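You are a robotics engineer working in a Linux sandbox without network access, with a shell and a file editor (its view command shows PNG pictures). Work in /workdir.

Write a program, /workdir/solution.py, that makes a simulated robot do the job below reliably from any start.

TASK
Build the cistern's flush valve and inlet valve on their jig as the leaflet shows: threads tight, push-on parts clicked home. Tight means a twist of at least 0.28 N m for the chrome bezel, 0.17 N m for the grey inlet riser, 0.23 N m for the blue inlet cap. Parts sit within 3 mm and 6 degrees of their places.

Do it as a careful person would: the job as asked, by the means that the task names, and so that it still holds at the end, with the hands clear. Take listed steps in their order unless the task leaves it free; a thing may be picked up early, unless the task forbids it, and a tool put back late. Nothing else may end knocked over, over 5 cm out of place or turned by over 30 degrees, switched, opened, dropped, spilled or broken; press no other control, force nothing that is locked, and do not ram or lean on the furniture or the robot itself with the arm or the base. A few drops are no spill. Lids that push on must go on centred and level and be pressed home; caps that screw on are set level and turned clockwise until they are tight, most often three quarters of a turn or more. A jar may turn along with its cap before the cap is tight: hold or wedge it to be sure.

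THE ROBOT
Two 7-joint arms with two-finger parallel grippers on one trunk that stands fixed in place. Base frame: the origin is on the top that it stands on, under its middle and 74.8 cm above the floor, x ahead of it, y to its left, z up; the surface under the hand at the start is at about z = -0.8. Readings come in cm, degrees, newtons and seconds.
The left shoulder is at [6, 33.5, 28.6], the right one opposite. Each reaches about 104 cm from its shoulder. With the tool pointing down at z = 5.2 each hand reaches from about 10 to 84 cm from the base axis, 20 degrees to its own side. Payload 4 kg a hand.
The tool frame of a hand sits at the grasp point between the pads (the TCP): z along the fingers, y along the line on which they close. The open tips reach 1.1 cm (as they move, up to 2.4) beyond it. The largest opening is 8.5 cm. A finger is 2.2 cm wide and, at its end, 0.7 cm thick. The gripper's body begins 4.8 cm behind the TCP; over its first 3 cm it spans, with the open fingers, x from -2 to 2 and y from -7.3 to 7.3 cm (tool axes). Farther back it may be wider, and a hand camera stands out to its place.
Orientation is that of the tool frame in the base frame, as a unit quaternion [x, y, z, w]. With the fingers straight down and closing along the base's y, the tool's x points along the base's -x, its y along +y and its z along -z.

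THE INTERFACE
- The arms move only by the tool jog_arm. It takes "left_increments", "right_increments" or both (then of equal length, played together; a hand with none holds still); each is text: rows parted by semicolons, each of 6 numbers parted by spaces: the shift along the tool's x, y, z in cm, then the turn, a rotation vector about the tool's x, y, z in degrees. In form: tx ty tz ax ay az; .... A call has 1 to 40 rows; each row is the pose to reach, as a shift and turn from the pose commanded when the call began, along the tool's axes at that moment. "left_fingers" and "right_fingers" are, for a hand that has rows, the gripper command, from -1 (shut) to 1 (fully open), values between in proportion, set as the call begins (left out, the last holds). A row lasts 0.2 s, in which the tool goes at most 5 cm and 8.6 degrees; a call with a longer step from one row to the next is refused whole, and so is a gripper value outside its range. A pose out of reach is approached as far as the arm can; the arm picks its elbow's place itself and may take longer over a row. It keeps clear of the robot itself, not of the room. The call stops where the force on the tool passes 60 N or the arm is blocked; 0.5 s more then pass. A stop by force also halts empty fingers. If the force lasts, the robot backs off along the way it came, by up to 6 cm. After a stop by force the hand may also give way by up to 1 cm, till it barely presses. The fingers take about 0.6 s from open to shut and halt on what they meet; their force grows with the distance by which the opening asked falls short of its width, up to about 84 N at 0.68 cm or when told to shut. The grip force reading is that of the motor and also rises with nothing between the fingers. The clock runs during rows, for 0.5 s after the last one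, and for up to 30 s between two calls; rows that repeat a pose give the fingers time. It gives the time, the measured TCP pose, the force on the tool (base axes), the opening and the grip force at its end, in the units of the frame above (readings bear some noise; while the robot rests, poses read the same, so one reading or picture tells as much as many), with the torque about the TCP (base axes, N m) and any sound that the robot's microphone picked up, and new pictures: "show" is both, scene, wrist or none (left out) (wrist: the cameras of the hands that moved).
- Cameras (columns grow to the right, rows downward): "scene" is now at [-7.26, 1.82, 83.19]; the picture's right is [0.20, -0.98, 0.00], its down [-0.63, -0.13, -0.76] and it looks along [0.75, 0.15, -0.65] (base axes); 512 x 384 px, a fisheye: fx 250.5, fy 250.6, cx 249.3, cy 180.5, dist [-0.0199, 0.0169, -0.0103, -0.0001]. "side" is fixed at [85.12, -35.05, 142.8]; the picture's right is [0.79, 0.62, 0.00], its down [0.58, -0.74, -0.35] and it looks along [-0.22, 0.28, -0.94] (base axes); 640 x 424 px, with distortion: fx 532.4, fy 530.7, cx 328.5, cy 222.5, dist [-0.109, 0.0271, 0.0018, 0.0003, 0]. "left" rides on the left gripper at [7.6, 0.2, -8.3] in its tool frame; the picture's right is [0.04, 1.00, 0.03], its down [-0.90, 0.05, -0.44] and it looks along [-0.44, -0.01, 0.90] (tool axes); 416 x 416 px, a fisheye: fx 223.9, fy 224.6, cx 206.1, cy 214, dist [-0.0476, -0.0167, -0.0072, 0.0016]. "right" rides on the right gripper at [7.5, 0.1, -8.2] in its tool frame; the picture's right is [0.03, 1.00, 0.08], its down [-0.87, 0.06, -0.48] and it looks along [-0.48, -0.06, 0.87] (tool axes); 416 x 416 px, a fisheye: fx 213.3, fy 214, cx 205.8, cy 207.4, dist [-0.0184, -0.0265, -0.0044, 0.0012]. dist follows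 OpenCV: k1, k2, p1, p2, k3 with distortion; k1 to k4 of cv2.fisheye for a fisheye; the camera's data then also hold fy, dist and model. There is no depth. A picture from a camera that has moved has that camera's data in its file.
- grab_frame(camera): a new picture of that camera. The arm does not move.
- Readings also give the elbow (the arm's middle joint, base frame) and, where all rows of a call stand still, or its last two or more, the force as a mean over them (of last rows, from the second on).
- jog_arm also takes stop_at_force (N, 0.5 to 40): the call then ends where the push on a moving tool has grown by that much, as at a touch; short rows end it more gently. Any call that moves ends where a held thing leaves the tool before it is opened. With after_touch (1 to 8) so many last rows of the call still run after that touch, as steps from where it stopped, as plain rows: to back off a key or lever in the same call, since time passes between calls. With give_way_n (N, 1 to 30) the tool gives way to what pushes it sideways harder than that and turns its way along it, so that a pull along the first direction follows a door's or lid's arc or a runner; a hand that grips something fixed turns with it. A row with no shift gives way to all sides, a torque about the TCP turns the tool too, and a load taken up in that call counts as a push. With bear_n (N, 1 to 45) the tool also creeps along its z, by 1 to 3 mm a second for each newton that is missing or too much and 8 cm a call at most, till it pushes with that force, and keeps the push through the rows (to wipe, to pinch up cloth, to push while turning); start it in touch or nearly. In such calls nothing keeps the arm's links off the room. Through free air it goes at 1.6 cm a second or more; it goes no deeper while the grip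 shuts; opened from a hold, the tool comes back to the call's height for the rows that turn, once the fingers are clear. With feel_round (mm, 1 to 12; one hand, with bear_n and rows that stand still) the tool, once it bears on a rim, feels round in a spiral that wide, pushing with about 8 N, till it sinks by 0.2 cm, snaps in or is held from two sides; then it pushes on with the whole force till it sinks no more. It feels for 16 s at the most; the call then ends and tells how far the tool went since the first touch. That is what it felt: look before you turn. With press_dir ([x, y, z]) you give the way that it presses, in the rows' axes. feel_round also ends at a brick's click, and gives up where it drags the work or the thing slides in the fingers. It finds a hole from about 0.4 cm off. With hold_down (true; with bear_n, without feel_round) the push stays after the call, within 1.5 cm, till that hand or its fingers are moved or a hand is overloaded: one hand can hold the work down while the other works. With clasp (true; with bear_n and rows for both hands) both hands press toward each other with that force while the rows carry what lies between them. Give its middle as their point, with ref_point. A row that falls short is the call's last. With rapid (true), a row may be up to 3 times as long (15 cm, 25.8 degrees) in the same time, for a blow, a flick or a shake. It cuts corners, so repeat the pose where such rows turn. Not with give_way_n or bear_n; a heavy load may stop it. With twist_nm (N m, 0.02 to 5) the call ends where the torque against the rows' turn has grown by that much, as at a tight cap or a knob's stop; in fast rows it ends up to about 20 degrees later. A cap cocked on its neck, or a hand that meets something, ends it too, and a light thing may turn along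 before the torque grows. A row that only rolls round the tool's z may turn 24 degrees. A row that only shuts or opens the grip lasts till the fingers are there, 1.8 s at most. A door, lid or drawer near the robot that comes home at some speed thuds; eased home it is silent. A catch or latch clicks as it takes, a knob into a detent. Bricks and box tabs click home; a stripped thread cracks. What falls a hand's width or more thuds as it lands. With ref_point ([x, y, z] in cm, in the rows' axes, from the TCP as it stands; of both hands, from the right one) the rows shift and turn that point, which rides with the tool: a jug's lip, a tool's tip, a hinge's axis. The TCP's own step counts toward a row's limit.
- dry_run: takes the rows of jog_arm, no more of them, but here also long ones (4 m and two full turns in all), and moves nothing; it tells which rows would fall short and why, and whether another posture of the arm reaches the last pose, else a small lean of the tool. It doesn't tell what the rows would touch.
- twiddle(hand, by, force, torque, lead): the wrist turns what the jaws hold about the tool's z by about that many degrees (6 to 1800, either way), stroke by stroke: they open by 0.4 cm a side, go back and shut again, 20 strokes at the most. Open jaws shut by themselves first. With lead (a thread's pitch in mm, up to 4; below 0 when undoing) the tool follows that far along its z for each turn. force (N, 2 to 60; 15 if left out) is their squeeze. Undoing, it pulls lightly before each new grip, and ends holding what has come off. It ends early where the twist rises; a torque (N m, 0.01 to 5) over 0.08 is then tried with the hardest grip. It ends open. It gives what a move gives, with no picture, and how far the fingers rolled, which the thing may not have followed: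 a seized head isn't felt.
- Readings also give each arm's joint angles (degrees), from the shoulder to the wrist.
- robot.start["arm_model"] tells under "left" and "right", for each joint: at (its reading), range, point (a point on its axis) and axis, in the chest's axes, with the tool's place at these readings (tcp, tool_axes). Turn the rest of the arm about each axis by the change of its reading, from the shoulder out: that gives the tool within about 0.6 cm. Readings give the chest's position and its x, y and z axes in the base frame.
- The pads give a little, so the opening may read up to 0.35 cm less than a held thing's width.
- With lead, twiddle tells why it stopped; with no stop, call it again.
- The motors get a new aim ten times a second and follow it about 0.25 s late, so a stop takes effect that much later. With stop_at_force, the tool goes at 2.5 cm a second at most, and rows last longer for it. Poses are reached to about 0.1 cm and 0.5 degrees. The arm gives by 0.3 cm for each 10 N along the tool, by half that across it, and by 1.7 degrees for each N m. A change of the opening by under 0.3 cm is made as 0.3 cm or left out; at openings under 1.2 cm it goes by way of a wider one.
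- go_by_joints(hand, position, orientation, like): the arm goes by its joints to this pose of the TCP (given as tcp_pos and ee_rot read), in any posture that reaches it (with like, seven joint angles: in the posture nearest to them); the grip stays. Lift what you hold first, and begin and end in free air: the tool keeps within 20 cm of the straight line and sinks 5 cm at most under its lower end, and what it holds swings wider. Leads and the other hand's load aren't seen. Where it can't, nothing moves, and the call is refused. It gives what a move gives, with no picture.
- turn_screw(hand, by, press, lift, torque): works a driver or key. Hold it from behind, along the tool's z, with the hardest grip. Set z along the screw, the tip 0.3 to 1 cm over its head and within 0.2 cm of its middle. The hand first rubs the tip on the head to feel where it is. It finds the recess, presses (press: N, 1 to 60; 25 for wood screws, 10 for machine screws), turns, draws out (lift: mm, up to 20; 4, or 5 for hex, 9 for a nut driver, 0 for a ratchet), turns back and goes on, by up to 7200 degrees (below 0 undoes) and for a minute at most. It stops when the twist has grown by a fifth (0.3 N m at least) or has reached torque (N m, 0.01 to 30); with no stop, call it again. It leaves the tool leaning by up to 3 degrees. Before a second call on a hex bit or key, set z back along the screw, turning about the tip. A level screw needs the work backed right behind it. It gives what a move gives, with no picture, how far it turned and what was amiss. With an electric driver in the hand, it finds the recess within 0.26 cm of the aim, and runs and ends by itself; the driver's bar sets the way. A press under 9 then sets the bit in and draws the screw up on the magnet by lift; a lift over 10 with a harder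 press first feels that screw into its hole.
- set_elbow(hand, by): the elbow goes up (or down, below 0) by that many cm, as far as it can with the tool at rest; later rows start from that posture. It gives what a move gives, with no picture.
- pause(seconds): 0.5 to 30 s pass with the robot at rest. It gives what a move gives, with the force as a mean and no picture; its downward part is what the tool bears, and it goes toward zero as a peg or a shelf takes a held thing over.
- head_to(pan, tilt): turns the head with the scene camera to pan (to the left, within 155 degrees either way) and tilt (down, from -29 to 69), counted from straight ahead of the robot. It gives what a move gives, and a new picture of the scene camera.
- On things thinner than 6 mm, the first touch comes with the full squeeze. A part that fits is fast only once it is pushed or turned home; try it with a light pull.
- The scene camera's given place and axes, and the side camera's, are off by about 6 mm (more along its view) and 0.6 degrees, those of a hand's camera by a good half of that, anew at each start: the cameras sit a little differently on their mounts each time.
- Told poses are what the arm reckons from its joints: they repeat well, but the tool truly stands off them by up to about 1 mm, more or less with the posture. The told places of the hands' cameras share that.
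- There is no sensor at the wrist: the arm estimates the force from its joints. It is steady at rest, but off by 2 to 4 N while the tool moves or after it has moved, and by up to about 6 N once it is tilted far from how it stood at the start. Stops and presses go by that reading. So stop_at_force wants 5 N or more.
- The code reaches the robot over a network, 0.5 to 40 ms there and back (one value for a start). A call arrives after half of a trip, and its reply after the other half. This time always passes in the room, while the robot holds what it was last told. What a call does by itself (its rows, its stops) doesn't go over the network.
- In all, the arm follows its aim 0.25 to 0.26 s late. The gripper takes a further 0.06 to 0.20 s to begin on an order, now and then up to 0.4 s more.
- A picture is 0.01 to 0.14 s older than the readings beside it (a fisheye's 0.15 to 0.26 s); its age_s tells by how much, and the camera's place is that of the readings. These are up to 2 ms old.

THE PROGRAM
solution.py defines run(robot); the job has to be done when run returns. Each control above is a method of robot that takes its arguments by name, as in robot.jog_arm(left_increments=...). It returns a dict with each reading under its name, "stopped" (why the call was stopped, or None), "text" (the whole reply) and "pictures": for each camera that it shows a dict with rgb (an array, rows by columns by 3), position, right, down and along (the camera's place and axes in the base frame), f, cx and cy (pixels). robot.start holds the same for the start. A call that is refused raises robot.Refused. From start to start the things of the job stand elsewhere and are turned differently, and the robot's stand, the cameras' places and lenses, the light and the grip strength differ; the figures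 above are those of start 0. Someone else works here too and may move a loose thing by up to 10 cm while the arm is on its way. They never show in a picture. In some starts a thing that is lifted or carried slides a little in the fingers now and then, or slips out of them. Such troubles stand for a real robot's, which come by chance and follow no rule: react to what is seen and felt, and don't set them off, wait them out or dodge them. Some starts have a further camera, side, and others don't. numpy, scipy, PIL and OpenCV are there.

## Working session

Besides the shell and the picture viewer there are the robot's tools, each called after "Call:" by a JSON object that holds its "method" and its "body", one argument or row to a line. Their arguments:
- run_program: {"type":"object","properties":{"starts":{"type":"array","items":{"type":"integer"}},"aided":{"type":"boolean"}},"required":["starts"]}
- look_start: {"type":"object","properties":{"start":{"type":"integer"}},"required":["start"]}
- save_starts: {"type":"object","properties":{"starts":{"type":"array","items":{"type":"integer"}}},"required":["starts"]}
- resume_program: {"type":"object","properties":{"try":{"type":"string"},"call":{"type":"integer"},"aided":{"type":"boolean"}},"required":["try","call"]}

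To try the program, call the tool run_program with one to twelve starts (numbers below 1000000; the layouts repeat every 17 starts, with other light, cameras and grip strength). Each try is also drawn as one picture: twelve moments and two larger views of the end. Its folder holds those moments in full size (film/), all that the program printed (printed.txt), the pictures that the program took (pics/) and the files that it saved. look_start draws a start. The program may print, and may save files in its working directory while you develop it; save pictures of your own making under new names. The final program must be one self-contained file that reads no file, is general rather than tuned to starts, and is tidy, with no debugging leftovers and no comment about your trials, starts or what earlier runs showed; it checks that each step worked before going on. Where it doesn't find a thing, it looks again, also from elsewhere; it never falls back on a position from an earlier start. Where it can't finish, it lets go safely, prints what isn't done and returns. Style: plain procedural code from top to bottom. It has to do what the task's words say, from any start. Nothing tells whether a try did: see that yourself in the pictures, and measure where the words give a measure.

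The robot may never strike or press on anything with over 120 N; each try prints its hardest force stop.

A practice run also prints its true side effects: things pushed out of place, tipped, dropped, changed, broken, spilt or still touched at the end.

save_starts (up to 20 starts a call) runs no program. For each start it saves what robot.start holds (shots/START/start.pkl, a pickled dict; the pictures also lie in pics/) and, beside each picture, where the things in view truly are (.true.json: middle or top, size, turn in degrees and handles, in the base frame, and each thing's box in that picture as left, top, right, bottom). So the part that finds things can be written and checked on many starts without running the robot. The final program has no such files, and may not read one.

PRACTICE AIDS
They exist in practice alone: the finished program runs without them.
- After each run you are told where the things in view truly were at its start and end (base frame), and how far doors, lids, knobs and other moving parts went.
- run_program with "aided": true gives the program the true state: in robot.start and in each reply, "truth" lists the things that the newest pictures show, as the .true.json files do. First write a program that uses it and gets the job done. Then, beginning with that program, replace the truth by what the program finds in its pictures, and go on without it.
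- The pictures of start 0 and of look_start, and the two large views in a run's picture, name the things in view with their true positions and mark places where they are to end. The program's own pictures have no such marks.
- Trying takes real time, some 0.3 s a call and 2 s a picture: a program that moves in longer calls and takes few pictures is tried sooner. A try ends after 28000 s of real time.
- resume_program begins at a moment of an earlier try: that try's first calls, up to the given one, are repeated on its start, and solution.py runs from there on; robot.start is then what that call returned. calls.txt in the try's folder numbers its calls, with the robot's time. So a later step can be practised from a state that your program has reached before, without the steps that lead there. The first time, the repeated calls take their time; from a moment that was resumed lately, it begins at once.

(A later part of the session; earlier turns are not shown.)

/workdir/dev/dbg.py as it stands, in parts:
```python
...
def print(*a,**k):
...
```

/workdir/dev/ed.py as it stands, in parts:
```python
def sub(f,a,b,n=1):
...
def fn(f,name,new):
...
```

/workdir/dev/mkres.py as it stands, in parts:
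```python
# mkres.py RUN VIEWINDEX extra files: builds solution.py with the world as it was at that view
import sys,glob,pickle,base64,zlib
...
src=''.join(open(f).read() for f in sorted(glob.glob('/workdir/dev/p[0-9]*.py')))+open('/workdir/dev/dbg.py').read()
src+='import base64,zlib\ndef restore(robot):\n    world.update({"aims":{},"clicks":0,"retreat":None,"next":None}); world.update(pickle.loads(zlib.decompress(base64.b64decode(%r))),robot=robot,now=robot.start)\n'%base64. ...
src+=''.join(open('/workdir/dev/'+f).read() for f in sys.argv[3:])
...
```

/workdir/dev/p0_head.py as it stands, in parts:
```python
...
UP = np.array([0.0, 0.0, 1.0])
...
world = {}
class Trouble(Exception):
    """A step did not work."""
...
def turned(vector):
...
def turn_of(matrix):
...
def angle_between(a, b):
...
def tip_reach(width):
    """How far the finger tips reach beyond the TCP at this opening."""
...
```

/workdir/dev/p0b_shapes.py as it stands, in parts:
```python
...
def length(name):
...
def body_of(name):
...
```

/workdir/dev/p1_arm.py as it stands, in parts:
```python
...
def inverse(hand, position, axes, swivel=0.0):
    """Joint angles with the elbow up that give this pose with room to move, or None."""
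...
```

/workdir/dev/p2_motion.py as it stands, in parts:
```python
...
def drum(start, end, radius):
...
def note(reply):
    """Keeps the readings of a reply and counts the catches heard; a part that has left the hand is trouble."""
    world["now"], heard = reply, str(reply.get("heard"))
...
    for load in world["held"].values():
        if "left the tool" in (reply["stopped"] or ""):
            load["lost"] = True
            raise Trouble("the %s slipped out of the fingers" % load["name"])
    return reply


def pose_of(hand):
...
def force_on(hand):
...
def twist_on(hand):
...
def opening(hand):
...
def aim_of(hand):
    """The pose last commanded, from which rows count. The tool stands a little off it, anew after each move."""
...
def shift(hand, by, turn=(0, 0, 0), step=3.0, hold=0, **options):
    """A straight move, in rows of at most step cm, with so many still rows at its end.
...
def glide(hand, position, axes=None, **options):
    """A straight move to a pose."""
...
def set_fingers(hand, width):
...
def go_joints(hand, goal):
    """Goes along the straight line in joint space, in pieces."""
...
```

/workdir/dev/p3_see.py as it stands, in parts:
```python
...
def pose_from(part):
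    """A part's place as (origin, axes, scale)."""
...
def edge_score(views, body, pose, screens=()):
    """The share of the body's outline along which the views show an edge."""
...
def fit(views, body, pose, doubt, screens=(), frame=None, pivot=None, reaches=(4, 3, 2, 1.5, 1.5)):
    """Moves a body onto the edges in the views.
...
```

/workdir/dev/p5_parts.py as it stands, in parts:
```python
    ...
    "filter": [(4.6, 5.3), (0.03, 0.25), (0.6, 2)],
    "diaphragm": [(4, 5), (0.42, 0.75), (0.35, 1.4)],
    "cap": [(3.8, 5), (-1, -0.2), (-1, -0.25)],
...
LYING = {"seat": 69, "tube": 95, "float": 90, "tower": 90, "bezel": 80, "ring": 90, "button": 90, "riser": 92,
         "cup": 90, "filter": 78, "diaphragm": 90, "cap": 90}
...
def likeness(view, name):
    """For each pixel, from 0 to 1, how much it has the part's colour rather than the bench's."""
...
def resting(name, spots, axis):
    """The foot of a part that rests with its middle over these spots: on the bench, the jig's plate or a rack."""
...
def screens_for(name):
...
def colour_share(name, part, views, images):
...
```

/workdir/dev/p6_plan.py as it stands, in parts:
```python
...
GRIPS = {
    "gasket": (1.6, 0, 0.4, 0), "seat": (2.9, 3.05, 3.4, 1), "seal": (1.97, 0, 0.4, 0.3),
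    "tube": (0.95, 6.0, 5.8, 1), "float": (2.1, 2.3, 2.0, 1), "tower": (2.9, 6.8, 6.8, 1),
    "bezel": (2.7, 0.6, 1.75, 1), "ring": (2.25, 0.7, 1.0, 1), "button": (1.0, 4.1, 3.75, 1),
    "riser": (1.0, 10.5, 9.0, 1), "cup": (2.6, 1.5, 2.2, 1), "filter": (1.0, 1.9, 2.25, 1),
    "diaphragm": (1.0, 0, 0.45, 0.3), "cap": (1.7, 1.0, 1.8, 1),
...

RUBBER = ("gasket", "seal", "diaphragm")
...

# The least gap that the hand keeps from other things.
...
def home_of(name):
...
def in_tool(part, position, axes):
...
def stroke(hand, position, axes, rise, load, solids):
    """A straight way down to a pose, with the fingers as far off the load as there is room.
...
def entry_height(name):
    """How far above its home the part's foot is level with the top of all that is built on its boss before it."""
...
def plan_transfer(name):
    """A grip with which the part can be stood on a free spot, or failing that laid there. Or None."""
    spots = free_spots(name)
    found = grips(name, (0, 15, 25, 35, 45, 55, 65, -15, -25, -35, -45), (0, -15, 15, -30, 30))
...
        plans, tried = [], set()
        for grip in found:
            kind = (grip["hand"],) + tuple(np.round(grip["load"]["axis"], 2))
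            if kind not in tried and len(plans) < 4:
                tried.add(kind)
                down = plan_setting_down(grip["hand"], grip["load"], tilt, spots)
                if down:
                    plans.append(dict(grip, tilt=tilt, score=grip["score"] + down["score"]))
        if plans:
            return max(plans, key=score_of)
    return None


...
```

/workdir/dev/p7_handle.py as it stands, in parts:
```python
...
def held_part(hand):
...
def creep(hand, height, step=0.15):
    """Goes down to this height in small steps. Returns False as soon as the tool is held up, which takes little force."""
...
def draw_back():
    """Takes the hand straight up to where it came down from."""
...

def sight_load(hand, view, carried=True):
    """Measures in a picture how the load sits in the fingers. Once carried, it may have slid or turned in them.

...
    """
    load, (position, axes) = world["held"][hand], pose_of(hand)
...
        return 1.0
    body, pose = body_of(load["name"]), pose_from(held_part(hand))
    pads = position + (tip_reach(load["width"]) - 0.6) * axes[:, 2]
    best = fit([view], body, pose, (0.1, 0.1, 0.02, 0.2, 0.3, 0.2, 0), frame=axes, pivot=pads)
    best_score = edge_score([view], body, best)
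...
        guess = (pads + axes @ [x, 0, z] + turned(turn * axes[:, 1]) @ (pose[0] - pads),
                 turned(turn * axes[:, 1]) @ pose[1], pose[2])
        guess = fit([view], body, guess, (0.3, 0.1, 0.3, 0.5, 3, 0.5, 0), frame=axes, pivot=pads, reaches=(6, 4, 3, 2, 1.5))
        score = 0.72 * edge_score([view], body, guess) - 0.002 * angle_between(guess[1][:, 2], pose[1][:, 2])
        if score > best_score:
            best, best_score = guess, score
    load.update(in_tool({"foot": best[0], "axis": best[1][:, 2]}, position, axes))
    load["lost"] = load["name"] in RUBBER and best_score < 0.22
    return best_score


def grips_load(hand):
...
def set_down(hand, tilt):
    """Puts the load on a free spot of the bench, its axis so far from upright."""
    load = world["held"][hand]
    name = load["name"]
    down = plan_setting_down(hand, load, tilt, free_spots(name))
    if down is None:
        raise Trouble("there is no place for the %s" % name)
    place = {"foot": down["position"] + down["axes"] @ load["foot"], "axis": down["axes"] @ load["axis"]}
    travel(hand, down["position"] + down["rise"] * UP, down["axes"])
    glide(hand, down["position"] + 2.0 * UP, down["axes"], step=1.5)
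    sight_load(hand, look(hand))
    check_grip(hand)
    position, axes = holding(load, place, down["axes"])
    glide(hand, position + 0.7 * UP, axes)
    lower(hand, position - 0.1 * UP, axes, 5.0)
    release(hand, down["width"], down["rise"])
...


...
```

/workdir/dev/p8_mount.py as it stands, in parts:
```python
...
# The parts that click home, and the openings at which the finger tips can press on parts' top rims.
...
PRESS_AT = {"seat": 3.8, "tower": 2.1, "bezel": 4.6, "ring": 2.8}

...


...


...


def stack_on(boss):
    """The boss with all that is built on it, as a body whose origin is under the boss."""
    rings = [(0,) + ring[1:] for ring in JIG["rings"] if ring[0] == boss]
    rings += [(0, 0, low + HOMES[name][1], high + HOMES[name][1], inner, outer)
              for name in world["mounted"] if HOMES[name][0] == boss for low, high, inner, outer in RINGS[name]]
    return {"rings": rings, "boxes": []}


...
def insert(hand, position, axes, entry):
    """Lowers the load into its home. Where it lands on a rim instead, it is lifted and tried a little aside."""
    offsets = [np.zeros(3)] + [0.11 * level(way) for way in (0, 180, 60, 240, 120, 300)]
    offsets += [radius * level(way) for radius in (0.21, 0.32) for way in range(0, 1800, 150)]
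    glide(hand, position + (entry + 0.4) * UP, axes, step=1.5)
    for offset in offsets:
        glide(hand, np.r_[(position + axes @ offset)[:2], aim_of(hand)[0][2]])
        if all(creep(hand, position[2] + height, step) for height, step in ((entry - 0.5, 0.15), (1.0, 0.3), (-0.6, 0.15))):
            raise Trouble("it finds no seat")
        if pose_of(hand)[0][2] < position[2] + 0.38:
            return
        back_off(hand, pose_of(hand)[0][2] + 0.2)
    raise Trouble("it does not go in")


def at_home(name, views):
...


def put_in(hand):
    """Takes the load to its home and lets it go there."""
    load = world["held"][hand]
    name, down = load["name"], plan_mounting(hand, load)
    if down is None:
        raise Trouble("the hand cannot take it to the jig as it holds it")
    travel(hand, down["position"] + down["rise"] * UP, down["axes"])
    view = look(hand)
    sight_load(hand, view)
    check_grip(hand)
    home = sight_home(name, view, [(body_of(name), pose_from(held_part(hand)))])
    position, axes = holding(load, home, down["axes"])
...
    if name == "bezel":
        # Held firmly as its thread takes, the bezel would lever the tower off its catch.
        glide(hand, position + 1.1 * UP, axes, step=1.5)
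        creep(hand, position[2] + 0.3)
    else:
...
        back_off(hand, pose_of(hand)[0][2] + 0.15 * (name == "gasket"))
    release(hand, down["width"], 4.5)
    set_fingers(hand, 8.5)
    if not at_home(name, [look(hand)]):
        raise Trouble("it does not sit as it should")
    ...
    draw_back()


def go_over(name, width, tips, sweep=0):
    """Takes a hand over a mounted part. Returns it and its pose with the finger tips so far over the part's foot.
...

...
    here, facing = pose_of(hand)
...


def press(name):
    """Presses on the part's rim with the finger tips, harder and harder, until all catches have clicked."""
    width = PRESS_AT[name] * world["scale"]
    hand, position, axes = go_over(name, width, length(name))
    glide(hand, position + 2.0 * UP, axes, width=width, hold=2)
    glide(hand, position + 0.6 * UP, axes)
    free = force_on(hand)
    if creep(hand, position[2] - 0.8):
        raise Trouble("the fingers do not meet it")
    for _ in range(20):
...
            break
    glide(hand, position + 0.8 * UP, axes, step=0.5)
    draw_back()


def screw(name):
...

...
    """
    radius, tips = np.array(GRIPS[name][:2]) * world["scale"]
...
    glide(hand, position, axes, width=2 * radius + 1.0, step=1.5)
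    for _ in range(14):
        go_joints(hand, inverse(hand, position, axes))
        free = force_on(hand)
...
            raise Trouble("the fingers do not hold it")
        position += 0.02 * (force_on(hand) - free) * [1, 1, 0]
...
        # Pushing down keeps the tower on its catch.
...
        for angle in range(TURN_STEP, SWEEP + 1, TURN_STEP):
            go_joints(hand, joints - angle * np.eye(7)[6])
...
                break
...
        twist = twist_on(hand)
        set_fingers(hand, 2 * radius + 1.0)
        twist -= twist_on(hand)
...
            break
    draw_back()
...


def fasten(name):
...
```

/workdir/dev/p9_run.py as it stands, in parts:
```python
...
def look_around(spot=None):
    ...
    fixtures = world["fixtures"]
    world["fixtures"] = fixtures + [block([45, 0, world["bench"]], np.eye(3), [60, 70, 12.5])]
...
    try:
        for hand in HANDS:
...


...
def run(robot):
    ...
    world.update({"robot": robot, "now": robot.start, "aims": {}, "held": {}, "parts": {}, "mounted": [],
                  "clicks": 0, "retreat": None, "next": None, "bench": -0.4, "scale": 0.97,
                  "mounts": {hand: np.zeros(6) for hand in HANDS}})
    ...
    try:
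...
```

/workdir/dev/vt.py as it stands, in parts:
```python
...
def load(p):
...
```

```bash
cd /workdir/dev; cat > /tmp/edit2.py <<'EOF'
exec(open('/workdir/dev/ed.py').read())
sub('p5_parts.py','"diaphragm": [(4.3, 5), (0.42, 0.75), (0.35, 1.4)]','"diaphragm": [(4, 5), (0.42, 0.75), (0.35, 1.4)]')
fn('p7_handle.py','sight_load','''
def sight_load(hand, view, carried=True):
    """Measures in a picture how the load sits in the fingers. Once carried, it may have slid or turned in them.

    The gasket is pulled out of round and centres itself on the fingers.
    """
    load, (position, axes) = world["held"][hand], pose_of(hand)
    if load["name"] == "gasket":
        load["foot"][:2] = 0.0
        return 1.0
    body, pose = body_of(load["name"]), pose_from(held_part(hand))
    pads = position + (tip_reach(load["width"]) - 0.6) * axes[:, 2]
    best = fit([view], body, pose, (0.1, 0.1, 0.02, 0.2, 0.3, 0.2, 0), frame=axes, pivot=pads)
    best_score = edge_score([view], body, best)
    slides = itertools.product((-0.5, 0, 0.5), (0, 0.5), (-7, 0, 7))
    for x, z, turn in slides if carried and load["name"] not in RUBBER else ():
        guess = (pads + axes @ [x, 0, z] + turned(turn * axes[:, 1]) @ (pose[0] - pads),
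                 turned(turn * axes[:, 1]) @ pose[1], pose[2])
        guess = fit([view], body, guess, (0.3, 0.1, 0.3, 0.5, 3, 0.5, 0), frame=axes, pivot=pads, reaches=(6, 4, 3, 2, 1.5))
        score = 0.72 * edge_score([view], body, guess) - 0.002 * angle_between(guess[1][:, 2], pose[1][:, 2])
        if score > best_score:
            best, best_score = guess, score
    load.update(in_tool({"foot": best[0], "axis": best[1][:, 2]}, position, axes))
    load["lost"] = load["name"] in RUBBER and best_score < 0.22
    return best_score
''')
fn('p8_mount.py','at_home','''
def at_home(name, views):
    """The part's place if the views show it in its home, by outline and colour. Or None."""
    screens, body, home = screens_for(name), body_of(name), home_of(name)
    home["foot"] += proud(name) * UP
    pose = fit(views, body, pose_from(home), (0.15, 0.15, 0.1, 1.5, 1.5, 0, 0), screens)
    part = {"foot": pose[0], "axis": pose[1][:, 2]}
    share = colour_share(name, part, views, [likeness(view, name) for view in views])
    part["score"] = edge_score(views, body, pose, screens) * min(1.0, 2.5 * share)
    centred = np.linalg.norm(pose[0] - home["foot"]) < 0.45 and angle_between(part["axis"], UP) < 6
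    return part if centred and part["score"] > 0.27 else None
''')
sub('p8_mount.py','''def stack_on(boss):''','''def proud(name):
    """How far over its home the part comes to rest before it is fastened."""
    return THREADS[name][0] if name in THREADS else 0.1 * (name in CLICKING)


def stack_on(boss):''')
sub('p8_mount.py','''    proud = THREADS[name][0] if name in THREADS else 0.0
    world["open catches"] += name in CLICKING
''','''    position, catches = position + proud(name) * UP, world["open catches"]
''')
sub('p8_mount.py','''position + (proud + 1.1) * UP''','''position + 1.1 * UP''')
sub('p8_mount.py','''position[2] + proud + 0.3''','''position[2] + 0.3''')
sub('p8_mount.py','''insert(hand, position + proud * UP, axes, entry_height(name) - proud)''','''insert(hand, position, axes, entry_height(name) - proud(name))''')
sub('p8_mount.py','''    position, catches = position + proud(name) * UP, world["open catches"]
''','''    position += proud(name) * UP
''')
sub('p8_mount.py','''CLICKING = ("seat", "tower")''','''CLICKING = ("seat", "tower", "ring")''')
sub('p8_mount.py','''"cap": (0.6, 0.23)''','''"cap": (0.5, 0.23)''')
sub('p2_motion.py','''    world["open catches"] = max(0, world["open catches"] + heard.count("pop") - heard.count("snap"))
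''','''    world["clicks"] += heard.count("snap") - heard.count("pop")
''')
sub('p9_run.py','"open catches": 0','"clicks": 0')
sub('mkres.py','"open catches":0','"clicks":0')
sub('p8_mount.py','''def stack_on(boss):''','''def open_catches():
    """How many catches of the mounted parts have not been heard to click, or have sprung again."""
    return max(0, sum(name in CLICKING for name in world["mounted"]) - world["clicks"])


def stack_on(boss):''')
fn('p8_mount.py','press','''
def bear_down(hand, position, axes, free, depth):
    """Aims deeper against what the tool rests on. The arm gives sideways, too; this keeps the push straight."""
    here, facing = pose_of(hand)
    aside = (0.7 * (position - here) + 0.025 * (force_on(hand) - free)) * [1, 1, 0]
    return shift(hand, aside - depth * UP, 0.7 * turn_of(axes @ facing.T))


def press(name):
    """Presses on the part's rim with the finger tips, harder and harder, until all catches have clicked."""
    width = PRESS_AT[name] * world["scale"]
    hand, position, axes = go_over(name, width, length(name))
    glide(hand, position + 2.0 * UP, axes, width=width, hold=2)
    glide(hand, position + 0.6 * UP, axes)
    free = force_on(hand)
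    if creep(hand, position[2] - 0.8):
        raise Trouble("the fingers do not meet it")
    for _ in range(20):
        if not open_catches() or (force_on(hand) - free)[2] > 50 or bear_down(hand, position, axes, free, 0.2)["stopped"]:
            break
    glide(hand, position + 0.8 * UP, axes, step=0.5)
    draw_back()
''')
fn('p8_mount.py','screw','''
def screw(name):
    """Turns the part clockwise, stroke by stroke. Returns whether it has borne well over the twist that it needs.

    The grip is so light that the pads slip before the thread can suffer.
    """
    radius, tips = np.array(GRIPS[name][:2]) * world["scale"]
    enough, squeeze = 1.5 * THREADS[name][1] + 0.1, THREADS[name][2]
    hand, position, axes = go_over(name, 2 * radius, tips + proud(name) / 2, SWEEP)
    glide(hand, position, axes, width=2 * radius + 1.0, step=1.5)
    for _ in range(14):
        go_joints(hand, inverse(hand, position, axes))
        free = force_on(hand)
        set_fingers(hand, 2 * radius - squeeze)
        if abs(opening(hand) - 2 * radius) > 0.4 or world["now"][hand + "_gripper_force"] < 5.0:
            raise Trouble("the fingers do not hold it")
        position += 0.02 * (force_on(hand) - free) * [1, 1, 0]
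        gripped, upright = pose_of(hand), aim_of(hand)[0]
        # Pushing down keeps the tower on its catch.
        for depth in (0.4, 0.4, 0.2):
            bear_down(hand, *gripped, free, depth)
        joints, push = inverse(hand, *aim_of(hand)), aim_of(hand)[0] - upright
        for angle in range(TURN_STEP, SWEEP + 1, TURN_STEP):
            go_joints(hand, joints - angle * np.eye(7)[6])
            if turn_of(pose_of(hand)[1] @ aim_of(hand)[1].T)[2] > 1.1:
                break
        shift(hand, -0.75 * push)
        twist = twist_on(hand)
        set_fingers(hand, 2 * radius + 1.0)
        twist -= twist_on(hand)
        if twist > enough or open_catches():
            break
    draw_back()
    return twist > enough
''')
sub('p8_mount.py','''# The parts that screw on: how far over its home each one's thread takes, and the twist (N m) that it needs.
THREADS = {"bezel": (0.55, 0.28), "riser": (0.55, 0.17), "cap": (0.5, 0.23)}
SWEEP, TURN_STEP = 150, 10''','''# The parts that screw on: how far over its home each one's thread takes, the twist (N m) that it needs,
# and by how much the opening asked falls short of its width while it is turned.
THREADS = {"bezel": (0.55, 0.28, 0.3), "riser": (0.55, 0.17, 0.45), "cap": (0.5, 0.23, 0.35)}
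SWEEP, TURN_STEP = 150, 25''')
s=open('p8_mount.py').read().replace('world["open catches"]','open_catches()'); open('p8_mount.py','w').write(s)
sub('p6_plan.py','''    for tilt in (0, LYING[name]) if name in LYING else (0,):''','''    # A flat part that is let go aslant tips onto its face.
    for tilt in [0] + [25] * (name in FLAT) + ([LYING[name]] if name in LYING else []):''')
sub('p6_plan.py','''RUBBER = ("gasket", "seal", "diaphragm")
''','''RUBBER = ("gasket", "seal", "diaphragm")
FLAT = ("bezel", "ring", "diaphragm")
''')
sub('p7_handle.py','''    world["parts"][name] = place
''','''    world["parts"][name] = {"foot": resting(name, place["foot"], UP), "axis": UP} if tilt < 45 else place
''')
sub('p9_run.py','''[60, 70, 12.5])]
''','''[60, 70, 12.5])]
    world["fixtures"] += [drum(foot, foot + 12 * UP, 6.0) for foot in (home_of(n)["foot"] for n in world["mounted"])]
''')
EOF
python3 /tmp/edit2.py; cat > e11.py <<'EOF'
_stand_clear=stand_clear
def stand_clear():
    if len(world['mounted'])==14:
      for name in ('bezel','cap'):
        radius,tips=np.array(GRIPS[name][:2])*world['scale']
        hand,position,axes=go_over(name,2*radius,tips,60); glide(hand,position,axes,width=2*radius+1,step=1.5); set_fingers(hand,0); shift(hand,-0.5*UP); q=inverse(hand,*aim_of(hand)); o=[]
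        for a in (3,6,9,12,16,20,30,45):
            go_joints(hand,q-a*np.eye(7)[6]); o.append('%.1f%s'%(twist_on(hand),world['now'].get('heard') or ''))
        set_fingers(hand,2*radius+1); draw_back(); print('overtorque',name,*o)
    _stand_clear()
EOF
sh mk.sh dbg.py e11.py
```

```text
built 1969
```

Call:
{"method": "run_program", "body": {
  "starts": [1,4,5,14],
  "aided": true
}}

```text
start 1: the program ran to its end; ended at 1739 s after 1646 calls; force stops 0; side effects: none; picture: runs/027_start1/film.png
truly, at the start (base frame, cm): black base gasket middle [38.3, -13.7, -0.4]; red flush seal middle [16.2, 26.5, -0.4]; white overflow tube middle [21.9, 10.9, 4.1], turned -35.0 degrees; blue float middle [30.4, 25.8, 0.9], turned -93.0 degrees; green centre button middle [43.8, 1.0, 1.5], turned 151.0 degrees; black float cup middle [17.2, -6.6, 1.1], turned 90.0 degrees; yellow inlet filter middle [26.2, -32.0, 0.7], turned 76.0 degrees; orange diaphragm middle [25.0, -20.6, -0.4], turned 47.0 degrees; grey valve seat middle [45.3, 28.1, 1.3], turned -49.0 degrees; white valve tower middle [28.5, 41.2, 1.9], turned -47.0 degrees; chrome bezel middle [45.4, 39.2, 0.2], turned 86.0 degrees; teal ring button middle [32.1, -22.1, -0.1], turned 90.0 degrees; grey inlet riser middle [42.4, -27.4, 7.2], turned -86.0 degrees; blue inlet cap middle [13.8, -18.6, 0.7], turned 144.0 degrees; leaflet middle [60.0, -12.4, 12.9], turned -90.0 degrees
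truly, at the end (base frame, cm): black base gasket middle [30.3, -1.5, 2.7]; red flush seal middle [14.0, 3.9, -0.4]; white overflow tube middle [21.9, 10.9, 4.1], turned -35.0 degrees; blue float middle [30.4, 25.8, 0.9], turned -93.0 degrees; green centre button middle [43.8, 1.0, 1.5], turned 151.0 degrees; black float cup middle [17.2, -6.6, 1.1], turned 90.0 degrees; yellow inlet filter middle [26.2, -32.0, 0.7], turned 76.0 degrees; orange diaphragm middle [25.0, -20.6, -0.4], turned 47.0 degrees; grey valve seat middle [30.3, -1.7, 2.5], turned -155.0 degrees; white valve tower middle [28.5, 41.2, 1.9], turned -47.0 degrees; chrome bezel middle [45.4, 39.2, 0.2], turned 86.0 degrees; teal ring button middle [32.1, -22.1, -0.1], turned 90.0 degrees; grey inlet riser middle [42.4, -27.4, 7.2], turned -86.0 degrees; blue inlet cap middle [13.8, -18.6, 0.7], turned 144.0 degrees
At the seal: the seal is not where it was.
At the seal: it does not go in.
At the seal: it does not go in.
At the seal: it does not go in.
At the seal: it does not go in.
At the seal: it does not go in.
At the seal: it does not go in.
At the seal: it does not go in.
Stopped: no way was found to deal with the seal. Not done: seal, tube, float, tower, bezel, ring, button, riser, cup, filter, diaphragm, cap.

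start 4: the program ran to its end; ended at 732 s after 659 calls; force stops 0; side effects: cw base ring is still touched; picture: runs/027_start4/film.png
truly, at the start (base frame, cm): black base gasket middle [41.1, -25.6, 0.1]; red flush seal middle [55.8, -18.9, 0.1]; white overflow tube middle [47.7, -24.5, 4.8], turned 7.0 degrees; blue float middle [66.6, 3.0, 1.5], turned -180.0 degrees; green centre button middle [58.4, -8.3, 2.2], turned -15.0 degrees; black float cup middle [23.8, -1.4, 1.7], turned -108.0 degrees; yellow inlet filter middle [30.4, -7.2, 1.3], turned -89.0 degrees; orange diaphragm middle [20.0, -28.6, 0.1], turned 151.0 degrees; grey valve seat middle [69.1, -11.4, 1.9], turned 135.0 degrees; white valve tower middle [48.0, -1.0, 2.6], turned 73.0 degrees; chrome bezel middle [88.3, -21.1, 0.8], turned 37.0 degrees; teal ring button middle [33.8, 3.2, 0.4], turned -177.0 degrees; grey inlet riser middle [19.0, -16.7, 8.2], turned 167.0 degrees; blue inlet cap middle [16.1, -5.4, 1.3], turned 72.0 degrees; leaflet middle [45.0, -41.4, 12.6], turned 168.0 degrees
truly, at the end (base frame, cm): black base gasket middle [46.8, -12.3, 5.8]; red flush seal middle [55.8, -18.9, 0.1]; white overflow tube middle [47.7, -24.5, 4.8], turned 7.0 degrees; blue float middle [66.6, 3.0, 1.5], turned -180.0 degrees; green centre button middle [58.4, -8.3, 2.2], turned -15.0 degrees; black float cup middle [23.8, -1.4, 1.7], turned -108.0 degrees; yellow inlet filter middle [30.4, -7.2, 1.3], turned -89.0 degrees; orange diaphragm middle [20.0, -28.6, 0.1], turned 151.0 degrees; grey valve seat middle [69.1, -11.4, 1.9], turned 135.0 degrees; white valve tower middle [48.0, -1.0, 2.6], turned 73.0 degrees; chrome bezel middle [88.3, -21.1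, 0.8], turned 37.0 degrees; teal ring button middle [33.8, 3.2, 0.4], turned -177.0 degrees; grey inlet riser middle [19.0, -16.7, 8.2], turned 167.0 degrees; blue inlet cap middle [16.1, -5.4, 1.3], turned 72.0 degrees; leaflet middle [45.0, -41.4, 12.6], turned 168.0 degrees
At the gasket: it does not go in.
At the gasket: it does not go in.
At the gasket: it does not go in.
At the gasket: there is no place for the gasket.
At the gasket: there is no place for the gasket.
At the gasket: there is no place for the gasket.
At the gasket: there is no place for the gasket.
At the gasket: there is no place for the gasket.
Stopped: no way was found to deal with the gasket. Not done: gasket, seat, seal, tube, float, tower, bezel, ring, button, riser, cup, filter, diaphragm, cap.
The arms are not parked: there is no place for the gasket.

start 5: the program ran to its end; ended at 1904 s after 1968 calls; force stops 0; side effects: none; picture: runs/027_start5/film.png
truly, at the start (base frame, cm): black base gasket middle [66.5, 0.8, -0.1]; red flush seal middle [54.0, -24.7, -0.1]; white overflow tube middle [71.5, -18.0, 4.6], turned -35.0 degrees; blue float middle [84.0, -4.0, 1.2], turned -142.0 degrees; green centre button middle [34.0, -19.8, 1.9], turned 64.0 degrees; black float cup middle [18.6, -0.6, 1.4], turned 173.0 degrees; yellow inlet filter middle [19.9, 5.4, 1.1], turned 122.0 degrees; orange diaphragm middle [4.5, -9.6, -0.1], turned 178.0 degrees; grey valve seat middle [81.6, -14.5, 1.6], turned -111.0 degrees; white valve tower middle [55.2, 4.7, 2.3], turned 108.0 degrees; chrome bezel middle [62.0, -16.5, 0.6], turned -64.0 degrees; teal ring button middle [44.6, 2.2, 0.2], turned 173.0 degrees; grey inlet riser middle [21.5, -19.1, 7.9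], turned 169.0 degrees; blue inlet cap middle [34.2, -0.6, 1.1], turned 37.0 degrees; leaflet middle [43.1, -39.7, 13.8], turned 174.0 degrees
truly, at the end (base frame, cm): black base gasket middle [49.3, -13.6, 3.2]; red flush seal middle [31.0, 13.1, -0.1]; white overflow tube middle [71.5, -18.0, 4.6], turned -35.0 degrees; blue float middle [84.0, -4.0, 1.2], turned -142.0 degrees; green centre button middle [34.0, -19.8, 1.9], turned 64.0 degrees; black float cup middle [18.6, -0.6, 1.4], turned 173.0 degrees; yellow inlet filter middle [19.9, 5.4, 1.1], turned 122.0 degrees; orange diaphragm middle [4.5, -9.6, -0.1], turned 178.0 degrees; grey valve seat middle [49.4, -13.7, 2.9], turned 3.0 degrees; white valve tower middle [55.2, 4.7, 2.3], turned 108.0 degrees; chrome bezel middle [62.0, -16.5, 0.6], turned -64.0 degrees; teal ring button middle [44.6, 2.2, 0.2], turned 173.0 degrees; grey inlet riser middle [21.5, -19.1, 7.9], turned 169.0 degrees; blue inlet cap middle [34.2, -0.6, 1.1], turned 37.0 degrees
At the gasket: it does not go in.
At the seal: it does not go in.
At the seal: it does not go in.
At the seal: it does not go in.
At the seal: it does not go in.
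At the seal: it does not go in.
At the seal: it does not go in.
At the seal: it does not go in.
At the seal: it does not go in.
Stopped: no way was found to deal with the seal. Not done: seal, tube, float, tower, bezel, ring, button, riser, cup, filter, diaphragm, cap.

start 14: the program ran to its end; ended at 1362 s after 1332 calls; force stops 0; side effects: none; picture: runs/027_start14/film.png
truly, at the start (base frame, cm): black base gasket middle [34.3, -23.6, -0.4]; red flush seal middle [43.2, 2.9, -0.4]; white overflow tube middle [18.8, -6.7, 4.4], turned 127.0 degrees; blue float middle [10.4, -4.7, 1.0], turned 142.0 degrees; green centre button middle [37.3, -0.9, 1.7], turned -136.0 degrees; black float cup middle [45.6, -16.8, 1.2], turned -84.0 degrees; yellow inlet filter middle [55.0, -26.8, 0.9], turned -84.0 degrees; orange diaphragm middle [53.1, -19.3, -0.3], turned 73.0 degrees; grey valve seat middle [38.9, -15.1, 1.4], turned 115.0 degrees; white valve tower middle [19.5, 19.3, 2.1], turned -179.0 degrees; chrome bezel middle [17.9, 0.5, 0.3], turned -16.0 degrees; teal ring button middle [60.2, -15.9, 0.0], turned -101.0 degrees; grey inlet riser middle [72.4, -4.0, 7.7], turned -14.0 degrees; blue inlet cap middle [67.8, -17.0, 0.9], turned -9.0 degrees; leaflet middle [62.6, 17.8, 11.6], turned -18.0 degrees
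truly, at the end (base frame, cm): black base gasket middle [44.2, -7.4, 3.0]; red flush seal middle [28.9, -18.6, -0.4]; white overflow tube middle [18.8, -6.7, 4.4], turned 127.0 degrees; blue float middle [10.4, -4.7, 1.0], turned 142.0 degrees; green centre button middle [37.3, -0.9, 1.7], turned -136.0 degrees; black float cup middle [45.6, -16.8, 1.2], turned -84.0 degrees; yellow inlet filter middle [55.0, -26.8, 0.9], turned -84.0 degrees; orange diaphragm middle [53.1, -19.3, -0.3], turned 73.0 degrees; grey valve seat middle [44.2, -7.6, 2.7], turned 69.0 degrees; white valve tower middle [19.5, 19.3, 2.1], turned -179.0 degrees; chrome bezel middle [17.9, 0.5, 0.3], turned -16.0 degrees; teal ring button middle [60.2, -15.9, 0.0], turned -101.0 degrees; grey inlet riser middle [72.4, -4.0, 7.7], turned -14.0 degrees; blue inlet cap middle [67.8, -17.0, 0.9], turned -9.0 degrees
At the seal: it does not go in.
At the seal: it does not go in.
At the seal: it does not go in.
At the seal: it does not go in.
At the seal: it does not go in.
At the seal: the fingers do not hold the seal.
At the seal: it does not go in.
At the seal: the fingers do not hold the seal.
Stopped: no way was found to deal with the seal. Not done: seal, tube, float, tower, bezel, ring, button, riser, cup, filter, diaphragm, cap.
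```

```bash
cd /workdir/runs; for s in 1 4 5 14; do echo == $s; L=027_start$s/log.txt; grep -B1 "back_off<insert\|back_off<put_in" $L | grep creep | sed 's/.* d\[\(.*\)\] F.* w \([0-9.]*\).*/\1 \2/' | awk '{printf "%s/%s ", $3, $4}' | cut -c1-150; echo; grep -A1 "at_home\|DONE\|HEARD" $L | grep "at_home\|DONE\|HEARD\|TRUTH" | grep -v seal | cut -c1-150; done; grep -B12 "do not hold the seal" 027_start14/log.txt | head -14 | cut -c1-150
```

```text
== 1
0.34/2.97 0.1/5.31 0.59/3.43 0.58/3.43 0.58/3.43 0.57/3.43 0.56/3.43 0.58/3.43 0.56/3.43 0.57/3.43 0.57/3.43 0.59/3.43 0.58/3.43 0.56/3.43 0.57/3.43 0

 at_home gasket [-0.13  0.16  0.05] [-0.15  0.1  57.  ] score 0.61
  TRUTH gasket [30.3, -1.5, 2.7] tilt None yaw None 3.1 h3.45 err [-0.18 -0.06  0.01]
DONE gasket None t274
 at_home seat [0.03 0.02 0.12] [-0.01 -0.7  57.  ] score 0.65
  TRUTH seat [30.3, -1.7, 2.6] tilt 0 yaw -154.0 [0.6, 4.7] h1.49 err [-0.01 -0.04 -0.04]
   creep<press<fasten t324 l [30.3  -1.71  6.84]  F [0.  1.5 7.1] Tz0.07 w 3.56 0.1 e[ 4 -3 18]  HEARD snap
DONE seat ['snap'] t327
   go_joints<route<travel<clo t388 r [12.38 -3.35 19.79]  F [-1.1 -0.1 -0.3] Tz-0.01 w 8.51 0.1 e[-3  0 -4]  HEARD thud
   go_joints<route<travel<ove t598 l [39.67 18.45 48.48]  F [-0.7 -0.7  2.6] Tz0.03 w 8.51 0.1 e[-4  2 -1]  HEARD thud
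== 4
0.38/3.17 0.42/3.17 0.38/3.17 0.4/3.17 0.42/3.17 0.4/3.17 0.39/3.17 0.41/3.17 0.39/3.17 0.4/3.17 0.4/3.17 0.39/3.17 0.41/3.17 0.41/3.17 0.4/3.17 0.4/3

 at_home gasket NO
  TRUTH gasket [15.1, 8.0, 0.1] tilt None yaw None 0.4 h0.16 
 at_home gasket NO
  TRUTH gasket [15.0, 8.0, 0.1] tilt None yaw None 0.4 h0.16 
== 5
0.42/3.13 0.43/3.13 0.43/3.13 0.42/3.13 0.41/3.13 0.41/3.13 0.41/3.13 0.43/3.13 0.42/3.13 0.42/3.13 0.41/3.13 0.41/3.13 0.42/3.13 0.42/3.13 0.42/3.13 

 at_home gasket NO
  TRUTH gasket [31.0, 13.0, -0.1] tilt None yaw None 0.2 h0.14 
 at_home gasket [ 0.08  0.09 -0.07] [-0.85 -0.51 56.99] score 0.52
  TRUTH gasket [49.3, -13.6, 3.2] tilt None yaw None 3.5 h3.52 err [ 0.18 -0.01 -0.18]
DONE gasket None t442
 at_home seat [-0.1  -0.04  0.11] [ 0.19  0.13 57.  ] score 0.76
  TRUTH seat [49.4, -13.7, 3.0] tilt 0 yaw 3.0 [0.9, 5.2] h1.46 err [-0.09 -0.04 -0.03]
   bear_down<press<fasten t527 r [ 49.36 -13.74   7.29]  F [ 0.7 -5.4 11. ] Tz0.03 w 3.75 1.8 e[ 4  5 53]  HEARD snap
DONE seat ['snap'] t530
== 14
0.35/3.16 0.09/5.68 0.6/3.65 0.6/3.65 0.65/3.65 0.6/3.65 0.59/3.65 0.61/3.65 0.62/3.65 0.59/3.65 0.63/3.65 0.61/3.65 0.63/3.65 0.61/3.65 0.63/3.65 0.6

 at_home gasket [-0.17  0.07  0.06] [ 0.07 -0.09 57.  ] score 0.63
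  TRUTH gasket [44.2, -7.4, 3.0] tilt None yaw None 3.3 h3.56 err [-0.1  -0.01 -0.1 ]
DONE gasket None t244
 at_home seat [-0.06 -0.05  0.12] [-0.31 -0.57 57.  ] score 0.70
  TRUTH seat [44.2, -7.5, 2.8] tilt 0 yaw 69.0 [0.7, 5.0] h1.51 err [ 0.   -0.05 -0.07]
   bear_down<press<fasten t303 l [44.13 -7.5   7.09]  F [-1.7  1.4 38.2] Tz0.07 w 3.71 13.5 e[ 59 -70 262]  HEARD snap
DONE seat ['snap'] t307
   go_joints<route<travel<clo t1201 l [ 25.87 -13.93  18.  ]  F [-0.3 -0.7 -0.1] Tz-0.18 w 8.53 0.1 e[-2  0  0]  HEARD thud
   back_off<insert<put_in t1168 l [44.02 -7.71  7.3 ] d[-0.25 -0.3   0.72] F [-1.   0.5 -1.3] Tz-0.04 w 3.6 0.0 e[ 0  6 -4]  
   glide<insert<put_in t1169 l [44.   -7.25  7.32] d[-0.27  0.15  0.74] F [-0.5 -0.9 -0.8] Tz-0.07 w 3.6 0.1 e[ -2 -10   2]  
   creep<<genexpr><insert t1170 l [44.04 -7.22  7.18] d[-0.23  0.19  0.6 ] F [ 0.1 -0.5 -1.5] Tz0.04 w 3.6 0.6 e[ 2 -7  3]  
   creep<<genexpr><insert t1171 l [44.06 -7.25  7.13] d[-0.21  0.15  0.55] F [ 0.5 -0.8  1. ] Tz0.08 w 3.6 0.0 e[  4 -10  13]  
   back_off<insert<put_in t1171 l [44.   -7.14  7.33] d[-0.27  0.27  0.75] F [-0.1 -1.1 -1. ] Tz-0.09 w 3.6 0.2 e[-2  1  0]  
PRINT At the seal: it does not go in.
   back_off<draw_back<free_ha t1172 l [44.01 -7.22  9.15]  F [-0.8 -0.1 -0.9] Tz-0.18 w 3.6 0.0 e[ 1 -8  1]  
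   go_joints<route<travel<set t1174 l [ 27.97 -18.97   8.55]  F [-0.3  0.  -0.3] Tz-0.04 w 3.6 0.0 e[-4 -4  4]  
   glide<set_down<free_hand t1176 l [ 28.03 -18.94   3.44]  F [-0.9 -0.6 -0.5] Tz0.14 w 3.6 0.0 e[ 2 -1 -7]  
   wait<look<set_down<free_ha t1176 l [ 28.02 -18.94   3.48]  F [-0.9 -0.7 -0.5] Tz0.14 w 3.6 0.0 e[ 1 -1 -3]  
 load seal [0.02 0.02 2.36] moved [-0.03 -0.03 -0.  ] [ 0.  0. -0.] score 0.22
  TRUTH seal [28.1, -19.1, 1.1] tilt None yaw None 1.5 h1.63 err [-0.08  0.14  0.36]
PRINT At the seal: the fingers do not hold the seal.
--
```

```bash
cd /workdir/runs; L=027_start1/log.txt; grep -v "^   " $L | sed -n '/DONE seat/,$p' | head -32 | cut -c1-130; n=$(grep -n "t388" $L | head -1 | cut -d: -f1); sed -n "$((n-9)),$((n+1))p" $L | cut -c1-130;  n=$(grep -n "t598" $L | head -1 | cut -d: -f1); sed -n "$((n-2)),$((n+1))p" $L | cut -c1-130; L=027_start14/log.txt;  n=$(grep -n "t1201" $L | head -1 | cut -d: -f1); sed -n "$((n-13)),$((n+9))p" $L | cut -c1-110
```

```text
DONE seat ['snap'] t327
PRINT The seat is in place.
 sight seal [-0.04  0.03  0.01] [0. 0. 1.] score 0.87
  TRUTH seal [16.2, 26.5, -0.4] tilt None yaw None -0.1 h0.13 err [-0.05  0.02 -0.11]
 load seal [ 0.48 -0.03  2.52] moved [ 0.   -0.03 -0.  ] [ 0.1  -0.01 -0.03] score 0.73
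  TRUTH seal [16.2, 26.5, -0.4] tilt None yaw None -0.1 h0.13 err [-0.05  0.04 -0.11]
 load seal [ 0.37 -0.03  2.52] moved [-0.12  0.   -0.  ] [ 0.03  0.   -0.01] score 0.54
  TRUTH seal [14.0, 3.9, 1.3] tilt None yaw None 2.0 h1.95 err [-0.05 -0.03  0.2 ]
 sight seal [-0.04  0.14 -0.  ] [0. 0. 1.] score 0.03
  TRUTH seal [15.1, 3.8, 2.9] tilt None yaw None 3.4 h3.66 err [-1.14  0.34 -3.42]
PRINT At the seal: the seal is not where it was.
 at_home seal NO
  TRUTH seal [6.7, 5.4, 18.5] tilt None yaw None 19.4 h20.36 
 sight seal [-0.07 -0.03  0.01] [0. 0. 1.] score 0.84
  TRUTH seal [12.4, -1.3, -0.4] tilt None yaw None -0.1 h0.13 err [-0.03  0.01 -0.11]
 load seal [0.03 0.02 2.32] moved [ 0.02  0.02 -0.  ] [0.05 0.   0.  ] score 0.72
  TRUTH seal [12.4, -1.3, -0.4] tilt None yaw None -0.1 h0.13 err [-0.02 -0.   -0.07]
 load seal [0.02 0.05 2.32] moved [-0.01  0.03 -0.  ] [ 0.04 -0.    0.  ] score 0.62
  TRUTH seal [30.3, -1.7, 6.8] tilt None yaw None 7.2 h7.84 err [-0.09 -0.03 -0.01]
 home seal [ 0.01  0.01 -0.  ] score 0.60
PRINT At the seal: it does not go in.
 load seal [0.26 0.04 2.33] moved [ 0.24 -0.01  0.01] [-0.03  0.   -0.  ] score 0.63
  TRUTH seal [14.2, 4.0, 1.1] tilt None yaw None 1.6 h1.74 err [ 0.04 -0.12  0.35]
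 at_home seal NO
  TRUTH seal [42.3, 20.5, 65.2] tilt None yaw None 66.2 h70.36 
 at_home seal NO
  TRUTH seal [33.5, 17.2, -0.4] tilt None yaw None -0.1 h0.13 
 sight seal [-0.03  0.04  0.  ] [0. 0. 1.] score 0.80
  TRUTH seal [33.5, 17.2, -0.4] tilt None yaw None -0.1 h0.13 err [-0.02  0.07 -0.12]
 load seal [-0.01  0.01  2.34] moved [-0.02  0.01 -0.  ] [-0.   -0.01 -0.  ] score 0.64
  TRUTH seal [33.5, 17.2, -0.4] tilt None yaw None -0.1 h0.13 err [-0.04  0.02 -0.09]
 load seal [0.07 0.   2.34] moved [ 0.09 -0.    0.  ] [-0.04  0.    0.  ] score 0.62
 sight seal [-0.04  0.14 -0.  ] [0. 0. 1.] score 0.03
  TRUTH seal [15.1, 3.8, 2.9] tilt None yaw None 3.4 h3.66 err [-1.14  0.34 -3.42]
PRINT At the seal: the seal is not where it was.
   back_off<draw_back<recover t368 r [14.    3.95  5.1 ]  F [-0.8 -0.2 -1.3] Tz-0.01 w 5.51 0.0 e[ 0 -5 -1]  
   set_fingers<look_around<fi t369 l [42.38 23.12 66.06]  F [ 0.7 -2.2  2.2] Tz0.13 w 8.51 0.1 e[-1 -3  1]  
   go_joints<route<look_aroun t371 r [14.01  3.98 17.22]  F [-1.1 -1.7 -2.7] Tz-0.05 w 5.51 0.0 e[-3 -1  7]  
   set_fingers<look_around<fi t372 r [14.01  3.98 17.1 ]  F [-0.6 -1.7 -2.2] Tz-0.01 w 8.51 0.0 e[-3 -1 -5]  
   go_joints<route<travel<clo t379 r [ 7.61  7.95 19.83]  F [-0.3 -2.  -1.3] Tz0.18 w 8.51 0.0 e[-2 -6  0]  
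   wait<look<close_ups<look_a t380 r [ 7.61  7.95 19.83]  F [-0.3 -2.1 -1.3] Tz0.18 w 8.51 0.1 e[-2 -6  0]  
   go_joints<route<travel<clo t388 r [12.38 -3.35 19.79]  F [-1.1 -0.1 -0.3] Tz-0.01 w 8.51 0.1 e[-3  0 -4]  HEARD thud
   wait<look<close_ups<look_a t389 r [12.38 -3.35 19.78]  F [-1.1 -0.1 -0.4] Tz-0.01 w 8.51 0.1 e[-3  0 -5]  
   go_joints<route<park<trave t590 r [40.78 -1.72 41.07]  F [-1.7 -0.8 -2.4] Tz0.00 w 8.51 0.1 e[ 3 -7  4]  
   go_joints<route<park<trave t594 r [ 42.42 -23.1   66.04]  F [-0.9 -0.5 -1.4] Tz0.26 w 8.51 0.0 e[ 3  3 -2]  
   go_joints<route<travel<ove t598 l [39.67 18.45 48.48]  F [-0.7 -0.7  2.6] Tz0.03 w 8.51 0.1 e[-4  2 -1]  HEARD thud
   go_joints<route<travel<ove t602 l [31.97 19.97 34.04]  F [-0.5  0.6  2.8] Tz-0.03 w 8.51 0.1 e[-3 -3  4]  
 load seal [0.02 0.02 2.36] moved [-0.03 -0.03 -0.  ] [ 0.  0. -0.] score 0.22
  TRUTH seal [28.1, -19.1, 1.1] tilt None yaw None 1.5 h1.63 err [-0.08  0.14  0.36]
PRINT At the seal: the fingers do not hold the seal.
   set_fingers<release<free_h t1178 l [ 28.02 -18.94   3.48]  F [-0.9 -0.6 -0.5] Tz0.14 w 4.73 0.0 e[ 1 -1 -3]
   release<free_hand<recover t1178 l [ 27.97 -18.89   3.98]  F [-1.3 -0.7 -1. ] Tz-0.11 w 4.73 0.0 e[-4  4 -3]
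   back_off<draw_back<recover t1180 l [ 27.99 -18.87   8.5 ]  F [-0.8 -0.1 -1. ] Tz-0.10 w 4.73 0.1 e[-2  6 -1
   go_joints<route<look_aroun t1181 l [ 28.   -18.89  17.14]  F [-1.1 -0.4 -1.3] Tz-0.29 w 4.73 0.1 e[ 0  1 -1
   set_fingers<look_around<fi t1182 l [ 28.   -18.89  17.13]  F [-0.8 -0.5 -1.9] Tz-0.25 w 8.53 0.1 e[ 0  1 -2
   set_fingers<look_around<fi t1183 r [ 42.43 -23.16  66.06]  F [-0.4 -0.4 -2. ] Tz-0.20 w 8.53 0.0 e[ 5  0 -1
   go_joints<route<travel<clo t1191 l [ 33.44 -18.62  14.22]  F [-0.5  1.   0.1] Tz-0.17 w 8.53 0.1 e[-5  6  3
   wait<look<close_ups<look_a t1192 l [ 33.45 -18.62  14.19]  F [-0.5  1.   0.1] Tz-0.17 w 8.53 0.0 e[-4  6  0
   go_joints<route<travel<clo t1193 l [ 33.46 -18.5   17.98]  F [-0.9  0.5 -0.4] Tz-0.04 w 8.53 0.1 e[-2  7 -2
   go_joints<route<travel<clo t1197 l [ 30.42 -17.44  17.12]  F [-0.5  1.  -0.2] Tz-0.17 w 8.53 0.1 e[-3  2 -2
   go_joints<route<travel<clo t1201 l [ 25.87 -13.93  18.  ]  F [-0.3 -0.7 -0.1] Tz-0.18 w 8.53 0.1 e[-2  0  0
   go_joints<route<travel<clo t1202 l [ 25.86 -13.91  14.12]  F [-0.2  0.4  0. ] Tz0.24 w 8.53 0.0 e[-3  2 -7]
   wait<look<close_ups<look_a t1203 l [ 25.85 -13.91  14.15]  F [-0.2  0.2  0.2] Tz0.25 w 8.53 0.0 e[-4  2 -4]
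   go_joints<route<travel<clo t1204 l [ 25.88 -13.99  18.01]  F [-0.3  1.  -1.2] Tz-0.13 w 8.53 0.0 e[-1 -8  1
   go_joints<route<travel<clo t1210 l [ 28.04 -18.99  17.97]  F [-0.9 -0.3 -0.6] Tz-0.11 w 8.53 0.1 e[ 2 -3 -3
   go_joints<route<travel<clo t1211 l [ 28.02 -18.93  15.13]  F [-0.1  0.4 -0.2] Tz-0.10 w 8.53 0.0 e[ 0  3 -2
   wait<look<close_ups<look_a t1212 l [ 28.02 -18.94  15.17]  F [ 0.   0.3 -0.1] Tz-0.10 w 8.53 0.2 e[0 2 2]  
 at_home seal NO
  TRUTH seal [32.9, -16.2, 13.1] tilt None yaw None 14.0 h13.84 
   set_fingers<pick<build_in< t1215 l [ 28.02 -18.94  15.15]  F [ 0.   0.4 -0.1] Tz-0.09 w 5.71 0.1 e[0 2 0]  
```

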